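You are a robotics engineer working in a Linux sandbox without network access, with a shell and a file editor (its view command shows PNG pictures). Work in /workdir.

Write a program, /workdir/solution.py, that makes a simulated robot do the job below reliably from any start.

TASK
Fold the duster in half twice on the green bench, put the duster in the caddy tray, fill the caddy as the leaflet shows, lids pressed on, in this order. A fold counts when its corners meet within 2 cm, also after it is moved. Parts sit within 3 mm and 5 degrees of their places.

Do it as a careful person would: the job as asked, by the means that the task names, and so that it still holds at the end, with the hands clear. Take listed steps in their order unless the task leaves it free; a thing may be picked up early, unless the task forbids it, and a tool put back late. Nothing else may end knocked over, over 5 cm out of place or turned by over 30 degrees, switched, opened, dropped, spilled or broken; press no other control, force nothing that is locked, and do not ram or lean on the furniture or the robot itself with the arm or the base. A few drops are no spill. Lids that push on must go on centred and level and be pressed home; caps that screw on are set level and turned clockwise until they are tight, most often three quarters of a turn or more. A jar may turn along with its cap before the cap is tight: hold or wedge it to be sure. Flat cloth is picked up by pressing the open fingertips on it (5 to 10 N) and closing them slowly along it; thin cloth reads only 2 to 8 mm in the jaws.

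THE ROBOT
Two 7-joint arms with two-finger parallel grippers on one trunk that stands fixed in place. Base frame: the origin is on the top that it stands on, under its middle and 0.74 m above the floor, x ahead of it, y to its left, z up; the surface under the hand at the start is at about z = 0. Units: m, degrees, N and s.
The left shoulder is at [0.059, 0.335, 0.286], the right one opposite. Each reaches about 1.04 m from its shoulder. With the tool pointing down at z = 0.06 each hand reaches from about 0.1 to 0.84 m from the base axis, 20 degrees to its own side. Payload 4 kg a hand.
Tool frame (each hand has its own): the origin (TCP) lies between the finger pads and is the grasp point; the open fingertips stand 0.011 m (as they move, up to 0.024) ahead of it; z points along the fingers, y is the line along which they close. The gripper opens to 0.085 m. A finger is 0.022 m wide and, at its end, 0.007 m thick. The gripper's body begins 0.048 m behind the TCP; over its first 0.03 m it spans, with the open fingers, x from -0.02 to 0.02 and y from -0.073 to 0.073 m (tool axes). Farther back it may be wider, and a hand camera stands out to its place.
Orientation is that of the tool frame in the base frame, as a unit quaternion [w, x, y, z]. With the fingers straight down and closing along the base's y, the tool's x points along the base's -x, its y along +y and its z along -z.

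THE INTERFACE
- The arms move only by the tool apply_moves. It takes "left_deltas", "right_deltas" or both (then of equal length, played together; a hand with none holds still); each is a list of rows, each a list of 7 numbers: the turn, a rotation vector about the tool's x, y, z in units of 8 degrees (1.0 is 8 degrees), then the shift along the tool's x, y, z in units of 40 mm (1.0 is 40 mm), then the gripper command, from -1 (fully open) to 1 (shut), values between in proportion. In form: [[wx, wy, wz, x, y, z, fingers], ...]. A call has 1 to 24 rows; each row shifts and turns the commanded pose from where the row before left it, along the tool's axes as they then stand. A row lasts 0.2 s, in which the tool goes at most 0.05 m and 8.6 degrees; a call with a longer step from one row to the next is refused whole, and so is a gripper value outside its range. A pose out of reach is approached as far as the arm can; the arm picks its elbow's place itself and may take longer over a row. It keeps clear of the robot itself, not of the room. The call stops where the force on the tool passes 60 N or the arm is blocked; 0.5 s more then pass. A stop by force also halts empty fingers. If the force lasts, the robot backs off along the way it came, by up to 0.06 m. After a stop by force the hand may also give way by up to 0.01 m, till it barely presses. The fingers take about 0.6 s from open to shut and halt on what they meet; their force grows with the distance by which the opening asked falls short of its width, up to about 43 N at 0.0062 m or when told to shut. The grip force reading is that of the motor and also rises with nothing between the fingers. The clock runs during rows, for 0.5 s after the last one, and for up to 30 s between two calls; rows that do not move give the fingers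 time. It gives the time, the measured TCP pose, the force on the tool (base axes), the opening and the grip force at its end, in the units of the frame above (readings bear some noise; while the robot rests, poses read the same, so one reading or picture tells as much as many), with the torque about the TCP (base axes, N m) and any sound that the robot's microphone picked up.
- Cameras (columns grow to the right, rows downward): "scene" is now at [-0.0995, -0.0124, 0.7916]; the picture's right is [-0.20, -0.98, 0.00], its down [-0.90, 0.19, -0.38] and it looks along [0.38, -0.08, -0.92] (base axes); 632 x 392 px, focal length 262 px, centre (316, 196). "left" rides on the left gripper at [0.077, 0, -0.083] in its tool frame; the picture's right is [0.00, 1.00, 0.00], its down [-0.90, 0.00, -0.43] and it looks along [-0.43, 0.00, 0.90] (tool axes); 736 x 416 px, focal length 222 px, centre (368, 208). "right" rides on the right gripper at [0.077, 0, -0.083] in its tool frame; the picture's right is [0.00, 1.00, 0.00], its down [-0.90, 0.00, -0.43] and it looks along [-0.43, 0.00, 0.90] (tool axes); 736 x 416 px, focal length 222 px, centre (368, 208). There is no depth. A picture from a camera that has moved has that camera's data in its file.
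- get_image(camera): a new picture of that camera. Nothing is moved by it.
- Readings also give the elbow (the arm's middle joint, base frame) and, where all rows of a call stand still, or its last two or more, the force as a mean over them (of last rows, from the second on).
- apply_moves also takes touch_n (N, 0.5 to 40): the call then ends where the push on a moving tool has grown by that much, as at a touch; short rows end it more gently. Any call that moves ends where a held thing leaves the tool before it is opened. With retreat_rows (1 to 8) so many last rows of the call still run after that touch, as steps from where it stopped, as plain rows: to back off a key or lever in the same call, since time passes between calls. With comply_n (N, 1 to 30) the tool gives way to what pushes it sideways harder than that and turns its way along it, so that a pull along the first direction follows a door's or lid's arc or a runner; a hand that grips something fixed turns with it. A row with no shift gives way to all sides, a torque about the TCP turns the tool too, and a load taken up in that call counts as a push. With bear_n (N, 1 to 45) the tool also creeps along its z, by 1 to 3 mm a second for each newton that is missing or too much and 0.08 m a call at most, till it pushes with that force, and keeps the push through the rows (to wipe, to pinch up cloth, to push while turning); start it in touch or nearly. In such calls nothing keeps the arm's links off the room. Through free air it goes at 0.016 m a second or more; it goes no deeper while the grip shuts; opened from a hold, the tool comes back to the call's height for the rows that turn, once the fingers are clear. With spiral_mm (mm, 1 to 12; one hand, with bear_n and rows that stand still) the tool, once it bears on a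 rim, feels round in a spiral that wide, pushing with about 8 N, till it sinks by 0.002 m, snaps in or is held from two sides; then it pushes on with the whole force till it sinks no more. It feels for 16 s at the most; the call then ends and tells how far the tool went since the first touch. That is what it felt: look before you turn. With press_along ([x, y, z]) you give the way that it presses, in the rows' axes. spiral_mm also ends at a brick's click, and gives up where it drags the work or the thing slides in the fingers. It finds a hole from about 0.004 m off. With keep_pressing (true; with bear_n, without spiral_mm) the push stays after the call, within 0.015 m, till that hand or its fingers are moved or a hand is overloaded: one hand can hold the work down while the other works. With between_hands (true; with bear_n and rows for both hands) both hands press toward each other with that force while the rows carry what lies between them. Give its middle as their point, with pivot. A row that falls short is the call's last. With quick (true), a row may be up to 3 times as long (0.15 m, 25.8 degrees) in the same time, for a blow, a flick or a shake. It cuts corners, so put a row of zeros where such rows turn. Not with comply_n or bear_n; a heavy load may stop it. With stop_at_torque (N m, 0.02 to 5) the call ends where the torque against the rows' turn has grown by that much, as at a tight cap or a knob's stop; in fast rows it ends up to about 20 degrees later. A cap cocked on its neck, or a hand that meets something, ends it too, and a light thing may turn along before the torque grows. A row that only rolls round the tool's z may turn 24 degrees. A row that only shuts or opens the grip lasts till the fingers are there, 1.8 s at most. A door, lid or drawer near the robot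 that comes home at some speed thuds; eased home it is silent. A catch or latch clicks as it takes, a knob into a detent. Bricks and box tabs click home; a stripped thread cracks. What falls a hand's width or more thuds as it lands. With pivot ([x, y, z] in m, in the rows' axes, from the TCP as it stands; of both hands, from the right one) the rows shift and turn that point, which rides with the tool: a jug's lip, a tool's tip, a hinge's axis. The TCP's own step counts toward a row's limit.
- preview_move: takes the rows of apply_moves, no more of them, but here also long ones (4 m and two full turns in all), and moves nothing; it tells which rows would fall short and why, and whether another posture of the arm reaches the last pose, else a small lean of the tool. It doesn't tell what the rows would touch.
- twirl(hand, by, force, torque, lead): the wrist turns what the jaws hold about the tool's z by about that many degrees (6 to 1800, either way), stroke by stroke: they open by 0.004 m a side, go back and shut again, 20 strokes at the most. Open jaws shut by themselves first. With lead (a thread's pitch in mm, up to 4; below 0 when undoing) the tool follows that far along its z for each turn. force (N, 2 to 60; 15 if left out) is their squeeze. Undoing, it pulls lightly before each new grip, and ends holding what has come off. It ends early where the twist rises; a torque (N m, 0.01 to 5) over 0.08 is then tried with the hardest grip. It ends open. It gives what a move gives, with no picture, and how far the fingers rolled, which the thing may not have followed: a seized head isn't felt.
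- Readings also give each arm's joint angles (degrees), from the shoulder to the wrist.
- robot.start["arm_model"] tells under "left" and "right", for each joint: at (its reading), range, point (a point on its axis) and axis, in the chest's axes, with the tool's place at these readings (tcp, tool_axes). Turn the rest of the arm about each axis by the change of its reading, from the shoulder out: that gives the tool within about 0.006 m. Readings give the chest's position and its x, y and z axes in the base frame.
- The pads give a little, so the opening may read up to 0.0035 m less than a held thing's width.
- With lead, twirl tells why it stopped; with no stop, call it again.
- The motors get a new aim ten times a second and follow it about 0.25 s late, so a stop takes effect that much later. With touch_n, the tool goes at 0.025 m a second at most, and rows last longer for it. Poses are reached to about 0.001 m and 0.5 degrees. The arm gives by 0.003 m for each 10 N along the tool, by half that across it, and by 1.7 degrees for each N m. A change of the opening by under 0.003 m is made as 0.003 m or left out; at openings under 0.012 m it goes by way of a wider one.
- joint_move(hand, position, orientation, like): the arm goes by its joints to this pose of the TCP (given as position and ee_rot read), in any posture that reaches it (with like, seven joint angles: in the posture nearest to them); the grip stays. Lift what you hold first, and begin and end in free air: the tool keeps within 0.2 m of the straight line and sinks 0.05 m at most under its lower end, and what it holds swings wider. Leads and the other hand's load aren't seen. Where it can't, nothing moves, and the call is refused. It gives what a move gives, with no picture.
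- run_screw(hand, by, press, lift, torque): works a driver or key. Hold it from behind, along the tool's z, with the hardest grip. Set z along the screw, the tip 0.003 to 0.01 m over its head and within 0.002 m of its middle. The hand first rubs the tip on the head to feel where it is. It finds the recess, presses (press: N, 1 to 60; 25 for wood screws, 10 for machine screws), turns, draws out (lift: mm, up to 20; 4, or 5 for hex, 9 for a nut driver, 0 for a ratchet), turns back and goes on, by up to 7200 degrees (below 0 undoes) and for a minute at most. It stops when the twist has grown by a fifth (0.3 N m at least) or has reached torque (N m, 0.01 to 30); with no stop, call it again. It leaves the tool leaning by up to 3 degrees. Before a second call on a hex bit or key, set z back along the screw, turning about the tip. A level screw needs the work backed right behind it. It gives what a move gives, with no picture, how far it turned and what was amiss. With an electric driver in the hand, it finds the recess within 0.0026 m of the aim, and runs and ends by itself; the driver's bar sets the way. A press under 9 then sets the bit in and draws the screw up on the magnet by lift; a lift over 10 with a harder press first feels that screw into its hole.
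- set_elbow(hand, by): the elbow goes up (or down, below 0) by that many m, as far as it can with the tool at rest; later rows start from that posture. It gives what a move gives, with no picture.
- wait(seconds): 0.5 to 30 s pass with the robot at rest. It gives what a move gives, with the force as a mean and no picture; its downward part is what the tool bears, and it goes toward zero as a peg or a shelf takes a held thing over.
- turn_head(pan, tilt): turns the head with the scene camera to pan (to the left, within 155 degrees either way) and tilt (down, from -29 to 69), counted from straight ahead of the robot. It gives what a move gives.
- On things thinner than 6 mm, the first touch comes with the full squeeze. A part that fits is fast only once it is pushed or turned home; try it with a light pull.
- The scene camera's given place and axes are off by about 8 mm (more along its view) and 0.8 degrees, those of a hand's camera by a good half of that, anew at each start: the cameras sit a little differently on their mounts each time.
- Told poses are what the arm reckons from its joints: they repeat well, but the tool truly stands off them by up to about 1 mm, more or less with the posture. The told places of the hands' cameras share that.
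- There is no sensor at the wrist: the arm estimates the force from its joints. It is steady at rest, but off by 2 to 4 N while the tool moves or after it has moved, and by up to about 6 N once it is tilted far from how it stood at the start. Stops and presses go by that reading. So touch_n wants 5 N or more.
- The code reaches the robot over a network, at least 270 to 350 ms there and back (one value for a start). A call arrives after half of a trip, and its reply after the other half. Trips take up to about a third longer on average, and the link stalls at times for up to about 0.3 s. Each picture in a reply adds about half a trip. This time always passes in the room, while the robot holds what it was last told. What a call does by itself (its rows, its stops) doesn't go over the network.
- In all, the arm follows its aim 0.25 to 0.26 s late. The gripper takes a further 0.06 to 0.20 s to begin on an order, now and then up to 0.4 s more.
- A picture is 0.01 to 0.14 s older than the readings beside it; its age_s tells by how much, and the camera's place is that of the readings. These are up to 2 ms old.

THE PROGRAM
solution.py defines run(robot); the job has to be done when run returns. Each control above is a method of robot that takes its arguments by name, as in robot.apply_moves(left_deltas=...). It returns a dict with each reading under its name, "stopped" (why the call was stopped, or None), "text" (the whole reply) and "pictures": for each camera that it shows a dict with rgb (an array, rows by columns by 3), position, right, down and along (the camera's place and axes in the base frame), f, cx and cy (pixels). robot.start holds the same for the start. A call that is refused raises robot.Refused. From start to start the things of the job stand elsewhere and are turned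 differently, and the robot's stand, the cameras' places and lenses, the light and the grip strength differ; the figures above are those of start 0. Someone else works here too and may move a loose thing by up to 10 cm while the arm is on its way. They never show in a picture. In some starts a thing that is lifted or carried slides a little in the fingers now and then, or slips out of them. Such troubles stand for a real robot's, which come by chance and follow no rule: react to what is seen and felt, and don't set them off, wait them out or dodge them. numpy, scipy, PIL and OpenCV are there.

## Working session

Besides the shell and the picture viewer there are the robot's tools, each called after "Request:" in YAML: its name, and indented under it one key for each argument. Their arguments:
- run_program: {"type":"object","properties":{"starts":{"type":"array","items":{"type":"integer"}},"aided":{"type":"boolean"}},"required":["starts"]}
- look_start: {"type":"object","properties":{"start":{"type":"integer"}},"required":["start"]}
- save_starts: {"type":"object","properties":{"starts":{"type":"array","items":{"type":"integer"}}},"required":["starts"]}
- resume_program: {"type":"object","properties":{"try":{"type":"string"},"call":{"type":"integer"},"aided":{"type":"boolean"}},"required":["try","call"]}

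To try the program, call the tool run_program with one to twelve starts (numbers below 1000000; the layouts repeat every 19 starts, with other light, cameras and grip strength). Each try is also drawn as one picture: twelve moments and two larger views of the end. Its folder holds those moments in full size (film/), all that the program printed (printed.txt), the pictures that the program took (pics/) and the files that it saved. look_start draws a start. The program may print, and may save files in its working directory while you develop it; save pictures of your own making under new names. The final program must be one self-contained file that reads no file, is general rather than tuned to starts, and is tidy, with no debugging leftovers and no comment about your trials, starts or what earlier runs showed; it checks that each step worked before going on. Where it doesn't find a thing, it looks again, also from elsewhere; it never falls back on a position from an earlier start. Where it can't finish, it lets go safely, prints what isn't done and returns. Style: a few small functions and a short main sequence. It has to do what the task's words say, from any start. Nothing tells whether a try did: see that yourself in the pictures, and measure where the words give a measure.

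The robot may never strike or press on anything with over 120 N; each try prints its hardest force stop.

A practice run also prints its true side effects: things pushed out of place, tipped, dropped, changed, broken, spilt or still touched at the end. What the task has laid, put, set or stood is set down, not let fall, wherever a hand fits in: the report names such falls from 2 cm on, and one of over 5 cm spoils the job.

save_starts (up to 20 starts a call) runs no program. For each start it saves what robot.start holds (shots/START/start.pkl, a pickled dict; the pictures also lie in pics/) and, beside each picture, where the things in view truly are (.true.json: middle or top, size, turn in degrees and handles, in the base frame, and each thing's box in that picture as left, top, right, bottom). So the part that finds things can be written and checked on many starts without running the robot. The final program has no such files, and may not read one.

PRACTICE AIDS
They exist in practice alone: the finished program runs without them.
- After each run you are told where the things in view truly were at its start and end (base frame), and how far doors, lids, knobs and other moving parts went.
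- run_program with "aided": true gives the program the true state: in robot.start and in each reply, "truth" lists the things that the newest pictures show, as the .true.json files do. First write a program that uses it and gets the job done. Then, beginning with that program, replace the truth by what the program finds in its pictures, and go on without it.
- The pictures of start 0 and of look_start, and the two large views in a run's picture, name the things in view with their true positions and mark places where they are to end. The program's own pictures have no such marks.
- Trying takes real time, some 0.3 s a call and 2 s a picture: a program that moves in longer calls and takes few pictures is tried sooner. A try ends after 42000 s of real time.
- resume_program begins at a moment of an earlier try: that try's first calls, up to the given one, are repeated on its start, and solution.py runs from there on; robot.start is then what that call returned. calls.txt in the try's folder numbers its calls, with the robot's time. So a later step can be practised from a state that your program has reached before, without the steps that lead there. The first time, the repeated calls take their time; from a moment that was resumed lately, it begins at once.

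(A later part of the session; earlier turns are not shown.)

Request:
run_program:
  starts: [513,514,515,516,517,518,519,520,521,522,523,524]

```text
start 513: the program ran to its end; ended at 2253 s after 748 calls; force stops 0; side effects: none; picture: runs/110_start513/film.png
truly, at the start (base frame, m): duster middle [0.365, 0.42, 0.017], its own corners [[0.29, 0.347, 0.012], [0.268, 0.432, 0.014], [0.429, 0.43, 0.001], [0.409, 0.327, 0.001]], 25% lying open; green bench top [0.375, -0.085, 0.0], turned 90.0 degrees; caddy tray top [0.415, -0.028, 0.018], turned 90.0 degrees; small oil bottle middle [0.147, -0.386, 0.015], turned -90.0 degrees; small cleaner bottle middle [0.269, -0.431, 0.015], turned 180.0 degrees; small cream bottle middle [0.278, -0.203, 0.053], turned 119.0 degrees; polish tin middle [0.195, 0.052, 0.022], turned -177.0 degrees; polish tin middle [0.272, -0.048, 0.026], turned 83.0 degrees; shine brush middle [0.187, -0.301, 0.023], turned 127.0 degrees; polish knob middle [0.357, -0.447, 0.014], turned -37.0 degrees; polish lid middle [0.466, -0.357, 0.017], turned 21.0 degrees; polish lid middle [0.201, -0.122, 0.016], turned -10.0 degrees; care caddy middle [0.415, -0.107, 0.026], turned -90.0 degrees; caddy board middle [0.365, -0.155, 0.006], turned -90.0 degrees; caddy leaflet middle [0.664, -0.065, 0.133], turned -93.0 degrees
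truly, at the end (base frame, m): duster middle [0.41, -0.024, 0.021], its own corners [[0.34, 0.045, 0.025], [0.346, 0.049, 0.019], [0.336, 0.048, 0.02], [0.336, 0.044, 0.024]], 27% lying open; green bench top [0.375, -0.085, 0.0], turned 90.0 degrees; caddy tray top [0.415, -0.028, 0.018], turned 90.0 degrees; small oil bottle middle [0.147, -0.386, 0.015], turned -90.0 degrees; small cleaner bottle middle [0.269, -0.431, 0.015], turned 180.0 degrees; small cream bottle middle [0.278, -0.203, 0.053], turned 119.0 degrees; polish tin middle [0.419, -0.171, 0.032], turned 155.0 degrees; polish tin middle [0.418, -0.248, 0.032], turned 85.0 degrees; shine brush middle [0.187, -0.301, 0.023], turned 127.0 degrees; polish knob middle [0.357, -0.447, 0.014], turned -37.0 degrees; polish lid middle [0.441, -0.24, 0.045], turned 37.0 degrees; polish lid middle [0.418, -0.248, 0.042], turned -9.0 degrees; leather coin purse middle [0.405, 0.596, 0.008], turned -4.0 degrees; balm tin middle [0.275, 0.596, 0.008], turned -85.0 degrees; brown mailer right inner wall middle [0.277, 0.692, 0.002], turned to 0.0 degrees (shut 90.0, open 0.0)
truly, parts that move: brown mailer right inner wall turns from 90 (shut) to 0 (open) degrees: 0 at the start, 0 to 0 on the way, 0 at the end; brown mailer right lid wing turns from 90 (shut) to 0 (open) degrees: 0 at the start, 0 to 0 on the way, 0 at the end
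brown lid: stopped in row 12 (right hand): the held thing left the tool; the commanded pose is now the measured one; trying again
Not done: fill the caddy (the brown lid is not in its place).

start 514: the program ran to its end; ended at 3010 s after 1240 calls; force stops 0; side effects: none; picture: runs/110_start514/film.png
truly, at the start (base frame, m): duster middle [0.391, 0.361, 0.022], its own corners [[0.322, 0.299, 0.005], [0.308, 0.387, 0.001], [0.439, 0.337, 0.025], [0.438, 0.268, 0.001]], 20% lying open; green bench top [0.325, -0.135, 0.0], turned 90.0 degrees; caddy tray top [0.365, -0.078, 0.018], turned 90.0 degrees; small oil bottle middle [0.414, -0.489, 0.015], turned 2.0 degrees; small cleaner bottle middle [0.264, -0.383, 0.053], turned -104.0 degrees; small cream bottle middle [0.31, -0.395, 0.053], turned -90.0 degrees; polish tin middle [0.184, 0.043, 0.021], turned -31.0 degrees; polish tin middle [0.175, -0.051, 0.026], turned -46.0 degrees; shine brush middle [0.185, -0.407, 0.028], turned -102.0 degrees; polish knob middle [0.26, -0.432, 0.035], turned 76.0 degrees; polish lid middle [0.192, -0.315, 0.017], turned -172.0 degrees; polish lid middle [0.178, -0.169, 0.017], turned -65.0 degrees; caddy leaflet middle [0.593, -0.259, 0.133], turned -90.0 degrees; care caddy middle [0.365, -0.157, 0.026], turned -90.0 degrees; caddy board middle [0.315, -0.205, 0.006], turned -90.0 degrees
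truly, at the end (base frame, m): duster middle [0.503, 0.278, 0.011], its own corners [[0.385, 0.187, 0.017], [0.506, 0.292, 0.014], [0.577, 0.179, 0.003], [0.399, 0.361, 0.009]], 35% lying open; green bench top [0.325, -0.135, 0.0], turned 90.0 degrees; caddy tray top [0.365, -0.078, 0.018], turned 90.0 degrees; small oil bottle middle [0.414, -0.489, 0.015], turned 2.0 degrees; small cleaner bottle middle [0.264, -0.383, 0.053], turned -104.0 degrees; small cream bottle middle [0.31, -0.395, 0.053], turned -90.0 degrees; polish tin middle [0.184, 0.043, 0.021], turned -31.0 degrees; polish tin middle [0.175, -0.051, 0.026], turned -46.0 degrees; shine brush middle [0.185, -0.407, 0.028], turned -102.0 degrees; polish knob middle [0.26, -0.432, 0.035], turned 76.0 degrees; polish lid middle [0.192, -0.315, 0.017], turned -172.0 degrees; polish lid middle [0.178, -0.169, 0.017], turned -65.0 degrees; care caddy middle [0.365, -0.157, 0.026], turned -90.0 degrees; caddy board middle [0.315, -0.205, 0.006], turned -90.0 degrees; caddy leaflet middle [0.593, -0.259, 0.133], turned -90.0 degrees; leather coin purse middle [0.355, 0.546, 0.008], turned -4.0 degrees
truly, parts that move: brown mailer right outer wall turns from 90 (shut) to 0 (open) degrees: -0 at the start, -0 to -0 on the way, -0 at the end; brown mailer right inner wall turns from 90 (shut) to 0 (open) degrees: 0 at the start, 0 to 0 on the way, 0 at the end; brown mailer right lid wing turns from 90 (shut) to 0 (open) degrees: 0 at the start, 0 to 0 on the way, 0 at the end; brown mailer right back ear turns from 90 (shut) to 0 (open) degrees: 0 at the start, 0 to 0 on the way, 0 at the end; brown mailer right front ear turns from 90 (shut) to 0 (open) degrees: -0 at the start, -0 to -0 on the way, -0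 at the end; brown mailer right wall top turns from 90 (shut) to 0 (open) degrees: 0 at the start, 0 to 0 on the way, 0 at the end
duster: the fingers do not hold both layers of the duster; trying again
duster: the fingers do not hold both layers of the duster; trying again
duster: the fingers do not hold both layers of the duster; trying again
Not done: fold the duster and put it in the tray, fill the caddy (the duster is not folded and in the tray).

start 515: the program ran to its end; ended at 946 s after 401 calls; force stops 0; side effects: none; picture: runs/110_start515/film.png
truly, at the start (base frame, m): duster middle [0.385, 0.302, 0.017], its own corners [[0.294, 0.245, 0.001], [0.292, 0.323, 0.018], [0.478, 0.327, 0.001], [0.452, 0.223, 0.001]], 25% lying open; green bench top [0.375, -0.185, 0.0], turned 90.0 degrees; caddy tray top [0.415, -0.128, 0.018], turned 90.0 degrees; small oil bottle middle [0.335, -0.545, 0.015], turned -1.0 degrees; small cleaner bottle middle [0.305, -0.423, 0.053], turned 77.0 degrees; small cream bottle middle [0.383, -0.432, 0.053], turned -52.0 degrees; polish tin middle [0.213, -0.021, 0.026], turned -177.0 degrees; polish tin middle [0.192, -0.111, 0.021], turned 115.0 degrees; shine brush middle [0.234, -0.507, 0.023], turned 149.0 degrees; polish knob middle [0.413, -0.547, 0.014], turned -157.0 degrees; polish lid middle [0.26, -0.311, 0.017], turned -22.0 degrees; polish lid middle [0.225, -0.192, 0.017], turned -95.0 degrees; care caddy middle [0.415, -0.207, 0.026], turned -90.0 degrees; caddy board middle [0.365, -0.255, 0.006], turned -90.0 degrees; caddy leaflet middle [0.648, -0.245, 0.133], turned -89.0 degrees
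truly, at the end (base frame, m): duster middle [0.412, -0.124, 0.021], its own corners [[0.341, -0.056, 0.024], [0.349, -0.05, 0.019], [0.337, -0.056, 0.02], [0.338, -0.058, 0.022]], 27% lying open; green bench top [0.375, -0.185, 0.0], turned 90.0 degrees; caddy tray top [0.415, -0.128, 0.018], turned 90.0 degrees; small oil bottle middle [0.485, -0.261, 0.059], turned -152.0 degrees; small cleaner bottle middle [0.486, -0.309, 0.059], turned 42.0 degrees; small cream bottle middle [0.485, -0.357, 0.059], turned -58.0 degrees; polish tin middle [0.42, -0.271, 0.032], turned 169.0 degrees; polish tin middle [0.419, -0.349, 0.032], turned 121.0 degrees; shine brush middle [0.349, -0.284, 0.034], turned 90.0 degrees; polish knob middle [0.35, -0.36, 0.041], turned 117.0 degrees; polish lid middle [0.42, -0.271, 0.042], turned -23.0 degrees; polish lid middle [0.419, -0.349, 0.042], turned -102.0 degrees; caddy board middle [0.365, -0.255, 0.006], turned -90.0 degrees; care caddy middle [0.415, -0.207, 0.026], turned -90.0 degrees; leather coin purse middle [0.405, 0.496, 0.008], turned -4.0 degrees; caddy leaflet middle [0.648, -0.245, 0.133], turned -89.0 degrees
truly, parts that move: brown mailer right inner wall turns from 90 (shut) to 0 (open) degrees: 0 at the start, 0 to 0 on the way, 0 at the end; brown mailer right wall top turns from 90 (shut) to 0 (open) degrees: 0 at the start, 0 to 0 on the way, 0 at the end; brown mailer right back ear turns from 90 (shut) to 0 (open) degrees: 0 at the start, 0 to 0 on the way, 0 at the end; brown mailer right outer wall turns from 90 (shut) to 0 (open) degrees: -0 at the start, -0 to -0 on the way, -0 at the end
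The duster lies folded in the tray and the caddy is filled.

start 516: the program ran to its end; ended at 930 s after 387 calls; force stops 0; side effects: none; picture: runs/110_start516/film.png
truly, at the start (base frame, m): duster middle [0.337, 0.361, 0.019], its own corners [[0.265, 0.293, 0.001], [0.25, 0.381, 0.011], [0.421, 0.375, 0.001], [0.403, 0.288, 0.001]], 23% lying open; green bench top [0.325, -0.135, 0.0], turned 90.0 degrees; caddy tray top [0.365, -0.078, 0.018], turned 90.0 degrees; small oil bottle middle [0.47, -0.489, 0.015], turned 2.0 degrees; small cleaner bottle middle [0.212, -0.481, 0.015], turned 0.0 degrees; small cream bottle middle [0.443, -0.368, 0.053], turned 72.0 degrees; polish tin middle [0.2, -0.01, 0.026], turned -90.0 degrees; polish tin middle [0.171, -0.096, 0.026], turned 12.0 degrees; shine brush middle [0.178, -0.351, 0.028], turned -77.0 degrees; polish knob middle [0.381, -0.396, 0.035], turned -117.0 degrees; polish lid middle [0.2, -0.267, 0.017], turned 90.0 degrees; polish lid middle [0.166, -0.17, 0.017], turned 173.0 degrees; caddy leaflet middle [0.616, -0.127, 0.133], turned -89.0 degrees; care caddy middle [0.365, -0.157, 0.026], turned -90.0 degrees; caddy board middle [0.315, -0.205, 0.006], turned -90.0 degrees
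truly, at the end (base frame, m): duster middle [0.358, -0.078, 0.022], its own corners [[0.285, -0.016, 0.024], [0.293, -0.002, 0.019], [0.283, -0.01, 0.02], [0.281, -0.019, 0.023]], 28% lying open; green bench top [0.325, -0.135, 0.0], turned 90.0 degrees; caddy tray top [0.365, -0.078, 0.018], turned 90.0 degrees; small oil bottle middle [0.436, -0.213, 0.059], turned 5.0 degrees; small cleaner bottle middle [0.435, -0.259, 0.059], turned 33.0 degrees; small cream bottle middle [0.435, -0.308, 0.059], turned 75.0 degrees; polish tin middle [0.368, -0.221, 0.032], turned -47.0 degrees; polish tin middle [0.369, -0.298, 0.032], turned 10.0 degrees; shine brush middle [0.299, -0.235, 0.034], turned -90.0 degrees; polish knob middle [0.3, -0.309, 0.041], turned -114.0 degrees; polish lid middle [0.368, -0.221, 0.042], turned 97.0 degrees; polish lid middle [0.369, -0.298, 0.042], turned 168.0 degrees; caddy board middle [0.315, -0.205, 0.006], turned -90.0 degrees; care caddy middle [0.365, -0.157, 0.026], turned -90.0 degrees; leather coin purse middle [0.355, 0.546, 0.008], turned -4.0 degrees; caddy leaflet middle [0.616, -0.127, 0.133], turned -89.0 degrees
truly, parts that move: brown mailer right inner wall turns from 90 (shut) to 0 (open) degrees: 0 at the start, 0 to 0 on the way, 0 at the end; brown mailer right wall top turns from 90 (shut) to 0 (open) degrees: 0 at the start, 0 to 0 on the way, 0 at the end; brown mailer right outer wall turns from 90 (shut) to 0 (open) degrees: -0 at the start, -0 to -0 on the way, -0 at the end; brown mailer right lid wing turns from 90 (shut) to 0 (open) degrees: 0 at the start, 0 to 0 on the way, 0 at the end
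The duster lies folded in the tray and the caddy is filled.

start 517: the program ran to its end; ended at 1105 s after 465 calls; force stops 0; side effects: none; picture: runs/110_start517/film.png
truly, at the start (base frame, m): duster middle [0.388, 0.344, 0.018], its own corners [[0.303, 0.277, 0.014], [0.295, 0.354, 0.008], [0.446, 0.356, 0.001], [0.433, 0.251, 0.001]], 21% lying open; green bench top [0.375, -0.135, 0.0], turned 90.0 degrees; caddy tray top [0.415, -0.078, 0.018], turned 90.0 degrees; small oil bottle middle [0.364, -0.49, 0.015], turned 2.0 degrees; small cleaner bottle middle [0.482, -0.374, 0.053], turned 83.0 degrees; small cream bottle middle [0.434, -0.481, 0.015], turned -1.0 degrees; polish tin middle [0.222, 0.009, 0.026], turned -70.0 degrees; polish tin middle [0.329, -0.39, 0.026], turned -174.0 degrees; shine brush middle [0.206, -0.412, 0.028], turned 162.0 degrees; polish knob middle [0.495, -0.502, 0.014], turned 0.0 degrees; polish lid middle [0.21, -0.311, 0.017], turned 163.0 degrees; polish lid middle [0.25, -0.181, 0.017], turned 90.0 degrees; care caddy middle [0.415, -0.157, 0.026], turned -90.0 degrees; caddy board middle [0.365, -0.205, 0.006], turned -90.0 degrees; caddy leaflet middle [0.661, -0.147, 0.133], turned -88.0 degrees
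truly, at the end (base frame, m): duster middle [0.412, -0.072, 0.022], its own corners [[0.343, 0.0, 0.023], [0.35, 0.003, 0.019], [0.342, -0.005, 0.02], [0.34, -0.001, 0.022]], 27% lying open; green bench top [0.375, -0.135, 0.0], turned 90.0 degrees; caddy tray top [0.415, -0.078, 0.018], turned 90.0 degrees; small oil bottle middle [0.485, -0.211, 0.059], turned -45.0 degrees; small cleaner bottle middle [0.485, -0.26, 0.059], turned 82.0 degrees; small cream bottle middle [0.486, -0.308, 0.059], turned 84.0 degrees; polish tin middle [0.417, -0.221, 0.032], turned -57.0 degrees; polish tin middle [0.419, -0.298, 0.032], turned 178.0 degrees; shine brush middle [0.35, -0.235, 0.034], turned 90.0 degrees; polish knob middle [0.349, -0.309, 0.041], turned 57.0 degrees; polish lid middle [0.417, -0.221, 0.042], turned 157.0 degrees; polish lid middle [0.419, -0.298, 0.042], turned 97.0 degrees; caddy board middle [0.365, -0.205, 0.006], turned -90.0 degrees; care caddy middle [0.415, -0.157, 0.026], turned -90.0 degrees; leather coin purse middle [0.405, 0.546, 0.008], turned -4.0 degrees; balm tin middle [0.275, 0.546, 0.008], turned -85.0 degrees
truly, parts that move: brown mailer right inner wall turns from 90 (shut) to 0 (open) degrees: 0 at the start, 0 to 0 on the way, 0 at the end; brown mailer right outer wall turns from 90 (shut) to 0 (open) degrees: -0 at the start, -0 to -0 on the way, -0 at the end; brown mailer right front ear turns from 90 (shut) to 0 (open) degrees: -0 at the start, -0 to -0 on the way, -0 at the end; brown mailer right wall top turns from 90 (shut) to 0 (open) degrees: 0 at the start, 0 to 0 on the way, 0 at the end
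brush: the brush does not sit in its place; trying again
The duster lies folded in the tray and the caddy is filled.

start 518: the program ran to its end; ended at 1701 s after 576 calls; force stops 0; side effects: none; picture: runs/110_start518/film.png
truly, at the start (base frame, m): duster middle [0.403, 0.285, 0.016], its own corners [[0.307, 0.26, 0.001], [0.335, 0.347, 0.01], [0.473, 0.258, 0.001], [0.415, 0.185, 0.001]], 25% lying open; green bench top [0.375, -0.185, 0.0], turned 90.0 degrees; caddy tray top [0.415, -0.128, 0.018], turned 90.0 degrees; small oil bottle middle [0.269, -0.388, 0.053], turned 101.0 degrees; small cleaner bottle middle [0.571, -0.509, 0.015], turned -112.0 degrees; small cream bottle middle [0.47, -0.549, 0.015], turned -179.0 degrees; polish tin middle [0.208, -0.05, 0.026], turned -23.0 degrees; polish tin middle [0.192, -0.128, 0.021], turned -96.0 degrees; shine brush middle [0.194, -0.45, 0.025], turned 162.0 degrees; polish knob middle [0.315, -0.553, 0.014], turned -170.0 degrees; polish lid middle [0.228, -0.31, 0.017], turned 36.0 degrees; polish lid middle [0.25, -0.231, 0.017], turned 90.0 degrees; care caddy middle [0.415, -0.207, 0.026], turned -90.0 degrees; caddy board middle [0.365, -0.255, 0.006], turned -90.0 degrees; caddy leaflet middle [0.666, -0.244, 0.133], turned -91.0 degrees
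truly, at the end (base frame, m): duster middle [0.408, -0.121, 0.022], its own corners [[0.34, -0.049, 0.024], [0.344, -0.047, 0.019], [0.335, -0.054, 0.022], [0.336, -0.052, 0.023]], 26% lying open; green bench top [0.375, -0.185, 0.0], turned 90.0 degrees; caddy tray top [0.415, -0.128, 0.018], turned 90.0 degrees; small oil bottle middle [0.486, -0.262, 0.059], turned 112.0 degrees; small cleaner bottle middle [0.571, -0.509, 0.015], turned -112.0 degrees; small cream bottle middle [0.47, -0.549, 0.015], turned -179.0 degrees; polish tin middle [0.419, -0.27, 0.032], turned -20.0 degrees; polish tin middle [0.419, -0.349, 0.032], turned -95.0 degrees; shine brush middle [0.194, -0.45, 0.025], turned 162.0 degrees; polish knob middle [0.315, -0.553, 0.014], turned -170.0 degrees; polish lid middle [0.419, -0.27, 0.042], turned 37.0 degrees; polish lid middle [0.419, -0.349, 0.042], turned 75.0 degrees; caddy leaflet middle [0.666, -0.244, 0.133], turned -91.0 degrees; care caddy middle [0.415, -0.207, 0.026], turned -90.0 degrees; caddy board middle [0.365, -0.255, 0.006], turned -90.0 degrees; leather coin purse middle [0.405, 0.496, 0.008], turned -4.0 degrees
truly, parts that move: brown mailer right inner wall turns from 90 (shut) to 0 (open) degrees: 0 at the start, 0 to 0 on the way, 0 at the end; brown mailer right outer wall turns from 90 (shut) to 0 (open) degrees: -0 at the start, -0 to -0 on the way, -0 at the end; brown mailer right wall top turns from 90 (shut) to 0 (open) degrees: 0 at the start, 0 to 0 on the way, 0 at the end
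cleaner bottle: joint move refused: it found no way there; nothing moved; trying again
cleaner bottle: joint move refused: it found no way there; nothing moved; trying again
cleaner bottle: joint move refused: it found no way there; nothing moved; trying again
cleaner bottle: joint move refused: it found no way there; nothing moved; trying again
cleaner bottle: joint move refused: it found no way there; nothing moved; trying again
cleaner bottle: joint move refused: it found no way there; nothing moved; trying again
cleaner bottle: joint move refused: it found no way there; nothing moved; trying again
cleaner bottle: joint move refused: it found no way there; nothing moved; trying again
cleaner bottle: joint move refused: it found no way there; nothing moved; trying again
cleaner bottle: joint move refused: it found no way there; nothing moved; trying again
Not done: fill the caddy (the cleaner bottle is not in its place).

start 519: the program ran to its end; ended at 904 s after 385 calls; force stops 0; side effects: none; picture: runs/110_start519/film.png
truly, at the start (base frame, m): duster middle [0.351, 0.312, 0.018], its own corners [[0.27, 0.253, 0.003], [0.262, 0.338, 0.017], [0.457, 0.339, 0.001], [0.426, 0.237, 0.001]], 25% lying open; green bench top [0.375, -0.185, 0.0], turned 90.0 degrees; caddy tray top [0.415, -0.128, 0.018], turned 90.0 degrees; small cleaner bottle middle [0.213, -0.439, 0.053], turned -131.0 degrees; small cream bottle middle [0.378, -0.417, 0.053], turned -77.0 degrees; polish tin middle [0.216, -0.031, 0.026], turned -171.0 degrees; polish tin middle [0.275, -0.105, 0.026], turned -167.0 degrees; shine brush middle [0.443, -0.52, 0.014], turned 6.0 degrees; polish knob middle [0.312, -0.48, 0.035], turned 154.0 degrees;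 polish lid middle [0.24, -0.338, 0.017], turned 67.0 degrees; polish lid middle [0.2, -0.24, 0.015], turned 103.0 degrees; caddy leaflet middle [0.652, -0.183, 0.133], turned -89.0 degrees; caddy board middle [0.365, -0.255, 0.006], turned -90.0 degrees; care caddy middle [0.415, -0.207, 0.026], turned -90.0 degrees
truly, at the end (base frame, m): duster middle [0.41, -0.122, 0.021], its own corners [[0.344, -0.05, 0.024], [0.348, -0.046, 0.019], [0.339, -0.047, 0.02], [0.338, -0.052, 0.022]], 27% lying open; green bench top [0.375, -0.185, 0.0], turned 90.0 degrees; caddy tray top [0.415, -0.128, 0.018], turned 90.0 degrees; small oil bottle middle [0.485, -0.262, 0.059], turned -15.0 degrees; small cleaner bottle middle [0.486, -0.311, 0.059], turned -136.0 degrees; small cream bottle middle [0.485, -0.358, 0.059], turned -80.0 degrees; polish tin middle [0.418, -0.271, 0.032], turned 177.0 degrees; polish tin middle [0.419, -0.349, 0.032], turned -169.0 degrees; shine brush middle [0.349, -0.285, 0.034], turned -90.0 degrees; polish knob middle [0.349, -0.358, 0.041], turned 161.0 degrees; polish lid middle [0.418, -0.271, 0.042], turned 78.0 degrees; polish lid middle [0.419, -0.349, 0.042], turned 105.0 degrees; caddy board middle [0.365, -0.255, 0.006], turned -90.0 degrees; care caddy middle [0.415, -0.207, 0.026], turned -90.0 degrees; leather coin purse middle [0.405, 0.496, 0.008], turned -4.0 degrees; balm tin middle [0.275, 0.496, 0.008], turned -85.0 degrees
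truly, parts that move: brown mailer right inner wall turns from 90 (shut) to 0 (open) degrees: 0 at the start, 0 to 0 on the way, 0 at the end; brown mailer right wall top turns from 90 (shut) to 0 (open) degrees: 0 at the start, 0 to 0 on the way, 0 at the end; brown mailer right front ear turns from 90 (shut) to 0 (open) degrees: -0 at the start, -0 to -0 on the way, -0 at the end
The duster lies folded in the tray and the caddy is filled.

start 520: the program ran to its end; ended at 893 s after 381 calls; force stops 0; side effects: none; picture: runs/110_start520/film.png
truly, at the start (base frame, m): duster middle [0.412, 0.358, 0.016], its own corners [[0.336, 0.304, 0.001], [0.322, 0.392, 0.011], [0.485, 0.348, 0.001], [0.445, 0.264, 0.001]], 25% lying open; green bench top [0.375, -0.085, 0.0], turned 90.0 degrees; caddy tray top [0.415, -0.028, 0.018], turned 90.0 degrees; small oil bottle middle [0.386, -0.407, 0.041], turned -50.0 degrees; small cleaner bottle middle [0.522, -0.345, 0.053], turned -94.0 degrees; small cream bottle middle [0.328, -0.431, 0.015], turned 0.0 degrees; polish tin middle [0.231, 0.093, 0.021], turned -31.0 degrees; polish tin middle [0.213, -0.015, 0.026], turned -40.0 degrees; shine brush middle [0.209, -0.311, 0.028], turned 47.0 degrees; polish knob middle [0.218, -0.386, 0.035], turned -31.0 degrees; polish lid middle [0.25, -0.217, 0.017], turned 90.0 degrees; polish lid middle [0.25, -0.131, 0.017], turned 90.0 degrees; care caddy middle [0.415, -0.107, 0.026], turned -90.0 degrees; caddy board middle [0.365, -0.155, 0.006], turned -90.0 degrees; caddy leaflet middle [0.648, -0.082, 0.133], turned -92.0 degrees
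truly, at the end (base frame, m): duster middle [0.408, -0.019, 0.021], its own corners [[0.34, 0.051, 0.024], [0.345, 0.056, 0.019], [0.334, 0.052, 0.02], [0.336, 0.05, 0.022]], 27% lying open; green bench top [0.375, -0.085, 0.0], turned 90.0 degrees; caddy tray top [0.415, -0.028, 0.018], turned 90.0 degrees; small oil bottle middle [0.485, -0.161, 0.059], turned -58.0 degrees; small cleaner bottle middle [0.485, -0.21, 0.059], turned -57.0 degrees; small cream bottle middle [0.486, -0.257, 0.059], turned -27.0 degrees; polish tin middle [0.419, -0.17, 0.032], turned -34.0 degrees; polish tin middle [0.419, -0.248, 0.032], turned -45.0 degrees; shine brush middle [0.35, -0.184, 0.034], turned 90.0 degrees; polish knob middle [0.35, -0.26, 0.041], turned -48.0 degrees; polish lid middle [0.419, -0.17, 0.042], turned 83.0 degrees; polish lid middle [0.419, -0.248, 0.042], turned 92.0 degrees; caddy board middle [0.365, -0.155, 0.006], turned -90.0 degrees; care caddy middle [0.415, -0.107, 0.026], turned -90.0 degrees; leather coin purse middle [0.405, 0.596, 0.008], turned -4.0 degrees; balm tin middle [0.275, 0.596, 0.008], turned -85.0 degrees
truly, parts that move: brown mailer right inner wall turns from 90 (shut) to 0 (open) degrees: 0 at the start, 0 to 0 on the way, 0 at the end; brown mailer right wall top turns from 90 (shut) to 0 (open) degrees: 0 at the start, 0 to 0 on the way, 0 at the end; brown mailer right lid wing turns from 90 (shut) to 0 (open) degrees: 0 at the start, 0 to 0 on the way, 0 at the end
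black tin: the black tin is not where it should be; trying again
The duster lies folded in the tray and the caddy is filled.

start 521: the program ran to its end; ended at 958 s after 414 calls; force stops 0; side effects: none; picture: runs/110_start521/film.png
truly, at the start (base frame, m): duster middle [0.329, 0.331, 0.017], its own corners [[0.239, 0.271, 0.006], [0.24, 0.351, 0.009], [0.41, 0.35, 0.001], [0.349, 0.234, 0.001]], 25% lying open; green bench top [0.375, -0.185, 0.0], turned 90.0 degrees; caddy tray top [0.415, -0.128, 0.018], turned 90.0 degrees; small oil bottle middle [0.452, -0.418, 0.053], turned -179.0 degrees; small cleaner bottle middle [0.504, -0.44, 0.053], turned -78.0 degrees; small cream bottle middle [0.314, -0.532, 0.015], turned -176.0 degrees; polish tin middle [0.256, -0.041, 0.026], turned -117.0 degrees; polish tin middle [0.25, -0.145, 0.026], turned -90.0 degrees; shine brush middle [0.165, -0.433, 0.014], turned 77.0 degrees; polish knob middle [0.373, -0.43, 0.035], turned 89.0 degrees; polish lid middle [0.221, -0.317, 0.017], turned -162.0 degrees; polish lid middle [0.214, -0.237, 0.017], turned 175.0 degrees; caddy leaflet middle [0.675, -0.189, 0.133], turned -91.0 degrees; care caddy middle [0.415, -0.207, 0.026], turned -90.0 degrees; caddy board middle [0.365, -0.255, 0.006], turned -90.0 degrees
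truly, at the end (base frame, m): duster middle [0.416, -0.12, 0.022], its own corners [[0.351, -0.046, 0.024], [0.361, -0.04, 0.019], [0.349, -0.044, 0.02], [0.348, -0.046, 0.022]], 27% lying open; green bench top [0.375, -0.185, 0.0], turned 90.0 degrees; caddy tray top [0.415, -0.128, 0.018], turned 90.0 degrees; small oil bottle middle [0.486, -0.262, 0.059], turned -169.0 degrees; small cleaner bottle middle [0.485, -0.309, 0.059], turned -33.0 degrees; small cream bottle middle [0.485, -0.358, 0.059], turned 178.0 degrees; polish tin middle [0.419, -0.271, 0.032], turned -162.0 degrees; polish tin middle [0.418, -0.349, 0.032], turned -83.0 degrees; shine brush middle [0.35, -0.285, 0.034], turned 89.0 degrees; polish knob middle [0.349, -0.359, 0.041], turned 91.0 degrees; polish lid middle [0.418, -0.271, 0.042], turned -159.0 degrees; polish lid middle [0.418, -0.349, 0.042], turned 160.0 degrees; caddy board middle [0.365, -0.255, 0.006], turned -90.0 degrees; care caddy middle [0.415, -0.207, 0.026], turned -90.0 degrees; leather coin purse middle [0.405, 0.496, 0.008], turned -4.0 degrees; balm tin middle [0.275, 0.496, 0.008], turned -85.0 degrees
truly, parts that move: brown mailer right outer wall turns from 90 (shut) to 0 (open) degrees: -0 at the start, -0 to -0 on the way, -0 at the end; brown mailer right inner wall turns from 90 (shut) to 0 (open) degrees: 0 at the start, 0 to 0 on the way, 0 at the end; brown mailer right wall top turns from 90 (shut) to 0 (open) degrees: 0 at the start, 0 to 0 on the way, 0 at the end; brown mailer right front ear turns from 90 (shut) to 0 (open) degrees: -0 at the start, -0 to -0 on the way, -0 at the end
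brush: the brush is not where it should be; trying again
The duster lies folded in the tray and the caddy is filled.

start 522: the program ran to its end; ended at 1063 s after 441 calls; force stops 0; side effects: none; picture: runs/110_start522/film.png
truly, at the start (base frame, m): duster middle [0.386, 0.369, 0.02], its own corners [[0.314, 0.285, 0.023], [0.292, 0.362, 0.003], [0.452, 0.376, 0.001], [0.446, 0.29, 0.001]], 22% lying open; green bench top [0.325, -0.135, 0.0], turned 90.0 degrees; caddy tray top [0.365, -0.078, 0.018], turned 90.0 degrees; small oil bottle middle [0.375, -0.395, 0.053], turned -90.0 degrees; small cleaner bottle middle [0.304, -0.398, 0.053], turned 67.0 degrees; small cream bottle middle [0.253, -0.502, 0.015], turned 0.0 degrees; polish tin middle [0.163, 0.011, 0.026], turned -155.0 degrees; polish tin middle [0.192, -0.105, 0.026], turned 150.0 degrees; polish knob middle [0.451, -0.387, 0.035], turned 124.0 degrees; polish lid middle [0.2, -0.267, 0.017], turned 90.0 degrees; polish lid middle [0.2, -0.181, 0.017], turned 90.0 degrees; caddy leaflet middle [0.613, -0.191, 0.133], turned -88.0 degrees; care caddy middle [0.365, -0.157, 0.026], turned -90.0 degrees; caddy board middle [0.315, -0.205, 0.006], turned -90.0 degrees
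truly, at the end (base frame, m): duster middle [0.361, -0.072, 0.021], its own corners [[0.294, 0.001, 0.024], [0.298, 0.003, 0.019], [0.289, 0.001, 0.02], [0.289, 0.001, 0.022]], 27% lying open; green bench top [0.325, -0.135, 0.0], turned 90.0 degrees; caddy tray top [0.365, -0.078, 0.018], turned 90.0 degrees; small oil bottle middle [0.436, -0.212, 0.059], turned -87.0 degrees; small cleaner bottle middle [0.435, -0.26, 0.059], turned 72.0 degrees; small cream bottle middle [0.435, -0.308, 0.059], turned -21.0 degrees; polish tin middle [0.368, -0.22, 0.032], turned -122.0 degrees; polish tin middle [0.368, -0.299, 0.032], turned 144.0 degrees; shine brush middle [0.3, -0.235, 0.034], turned -90.0 degrees; polish knob middle [0.299, -0.309, 0.041], turned 146.0 degrees; polish lid middle [0.368, -0.22, 0.042], turned 88.0 degrees; polish lid middle [0.368, -0.299, 0.042], turned 103.0 degrees; caddy board middle [0.315, -0.205, 0.006], turned -90.0 degrees; care caddy middle [0.365, -0.157, 0.026], turned -90.0 degrees; leather coin purse middle [0.355, 0.546, 0.008], turned -4.0 degrees; caddy leaflet middle [0.613, -0.191, 0.133], turned -88.0 degrees
truly, parts that move: brown mailer right inner wall turns from 90 (shut) to 0 (open) degrees: 0 at the start, 0 to 0 on the way, 0 at the end; brown mailer right wall top turns from 90 (shut) to 0 (open) degrees: 0 at the start, 0 to 0 on the way, 0 at the end
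brown tin: the brown tin is not where it should be; trying again
brown tin: the brown tin is not where it should be; trying again
The duster lies folded in the tray and the caddy is filled.

start 523: the program ran to its end; ended at 816 s after 358 calls; force stops 0; side effects: none; picture: runs/110_start523/film.png
truly, at the start (base frame, m): duster middle [0.442, 0.405, 0.019], its own corners [[0.345, 0.358, 0.005], [0.353, 0.431, 0.021], [0.513, 0.407, 0.001], [0.47, 0.313, 0.001]], 22% lying open; green bench top [0.375, -0.085, 0.0], turned 90.0 degrees; caddy tray top [0.415, -0.028, 0.018], turned 90.0 degrees; small oil bottle middle [0.474, -0.448, 0.015], turned -1.0 degrees; small cleaner bottle middle [0.471, -0.32, 0.053], turned -169.0 degrees; small cream bottle middle [0.401, -0.351, 0.053], turned 106.0 degrees; polish tin middle [0.228, 0.046, 0.026], turned 33.0 degrees; polish tin middle [0.194, -0.053, 0.022], turned -79.0 degrees; shine brush middle [0.222, -0.296, 0.028], turned 14.0 degrees; polish knob middle [0.265, -0.365, 0.035], turned 45.0 degrees; polish lid middle [0.198, -0.215, 0.015], turned -52.0 degrees; polish lid middle [0.208, -0.129, 0.017], turned -84.0 degrees; care caddy middle [0.415, -0.107, 0.026], turned -90.0 degrees; caddy board middle [0.365, -0.155, 0.006], turned -90.0 degrees; caddy leaflet middle [0.66, -0.137, 0.133], turned -85.0 degrees
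truly, at the end (base frame, m): duster middle [0.402, -0.025, 0.021], its own corners [[0.329, 0.043, 0.025], [0.333, 0.045, 0.019], [0.326, 0.043, 0.023], [0.327, 0.041, 0.024]], 27% lying open; green bench top [0.375, -0.085, 0.0], turned 90.0 degrees; caddy tray top [0.415, -0.028, 0.018], turned 90.0 degrees; small oil bottle middle [0.486, -0.163, 0.059], turned -45.0 degrees; small cleaner bottle middle [0.485, -0.209, 0.059], turned -162.0 degrees; small cream bottle middle [0.486, -0.258, 0.059], turned 107.0 degrees; polish tin middle [0.418, -0.171, 0.032], turned 46.0 degrees; polish tin middle [0.419, -0.249, 0.032], turned -73.0 degrees; shine brush middle [0.35, -0.185, 0.034], turned 91.0 degrees; polish knob middle [0.35, -0.259, 0.041], turned 54.0 degrees; polish lid middle [0.418, -0.171, 0.042], turned -48.0 degrees; polish lid middle [0.419, -0.249, 0.042], turned -86.0 degrees; caddy board middle [0.365, -0.155, 0.006], turned -90.0 degrees; care caddy middle [0.415, -0.107, 0.026], turned -90.0 degrees; leather coin purse middle [0.405, 0.596, 0.008], turned -4.0 degrees; caddy leaflet middle [0.66, -0.137, 0.133], turned -85.0 degrees
truly, parts that move: brown mailer right inner wall turns from 90 (shut) to 0 (open) degrees: 0 at the start, 0 to 0 on the way, 0 at the end; brown mailer right wall top turns from 90 (shut) to 0 (open) degrees: 0 at the start, 0 to 0 on the way, 0 at the end
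The duster lies folded in the tray and the caddy is filled.

start 524: the program ran to its end; ended at 1051 s after 451 calls; force stops 0; side effects: none; picture: runs/110_start524/film.png
truly, at the start (base frame, m): duster middle [0.379, 0.326, 0.018], its own corners [[0.305, 0.291, 0.001], [0.297, 0.373, 0.004], [0.428, 0.318, 0.001], [0.387, 0.228, 0.001]], 25% lying open; green bench top [0.325, -0.135, 0.0], turned 90.0 degrees; caddy tray top [0.365, -0.078, 0.018], turned 90.0 degrees; small oil bottle middle [0.445, -0.493, 0.015], turned -1.0 degrees; small cleaner bottle middle [0.375, -0.374, 0.053], turned 85.0 degrees; small cream bottle middle [0.338, -0.421, 0.053], turned -10.0 degrees; polish tin middle [0.2, -0.01, 0.026], turned -90.0 degrees; polish tin middle [0.2, -0.095, 0.026], turned -90.0 degrees; shine brush middle [0.157, -0.412, 0.028], turned 84.0 degrees; polish knob middle [0.271, -0.419, 0.035], turned 89.0 degrees; polish lid middle [0.188, -0.288, 0.017], turned -101.0 degrees; polish lid middle [0.171, -0.174, 0.017], turned 169.0 degrees; caddy leaflet middle [0.609, -0.125, 0.133], turned -85.0 degrees; care caddy middle [0.365, -0.157, 0.026], turned -90.0 degrees; caddy board middle [0.315, -0.205, 0.006], turned -90.0 degrees
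truly, at the end (base frame, m): duster middle [0.358, -0.078, 0.021], its own corners [[0.286, -0.01, 0.024], [0.292, -0.005, 0.019], [0.286, -0.011, 0.021], [0.283, -0.012, 0.022]], 27% lying open; green bench top [0.325, -0.135, 0.0], turned 90.0 degrees; caddy tray top [0.365, -0.078, 0.018], turned 90.0 degrees; small oil bottle middle [0.436, -0.212, 0.059], turned 9.0 degrees; small cleaner bottle middle [0.435, -0.26, 0.059], turned 102.0 degrees; small cream bottle middle [0.435, -0.308, 0.059], turned -54.0 degrees; polish tin middle [0.368, -0.221, 0.032], turned -120.0 degrees; polish tin middle [0.368, -0.3, 0.032], turned -76.0 degrees; shine brush middle [0.299, -0.236, 0.034], turned 90.0 degrees; polish knob middle [0.299, -0.309, 0.041], turned 76.0 degrees; polish lid middle [0.368, -0.221, 0.042], turned -100.0 degrees; polish lid middle [0.368, -0.3, 0.042], turned 177.0 degrees; caddy board middle [0.315, -0.205, 0.006], turned -90.0 degrees; care caddy middle [0.365, -0.157, 0.026], turned -90.0 degrees; leather coin purse middle [0.355, 0.546, 0.008], turned -4.0 degrees; caddy leaflet middle [0.609, -0.125, 0.133], turned -85.0 degrees
truly, parts that move: brown mailer right inner wall turns from 90 (shut) to 0 (open) degrees: 0 at the start, 0 to 0 on the way, 0 at the end; brown mailer right wall top turns from 90 (shut) to 0 (open) degrees: 0 at the start, 0 to 0 on the way, 0 at the end
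black tin: the black tin is not where it should be; trying again
The duster lies folded in the tray and the caddy is filled.
```

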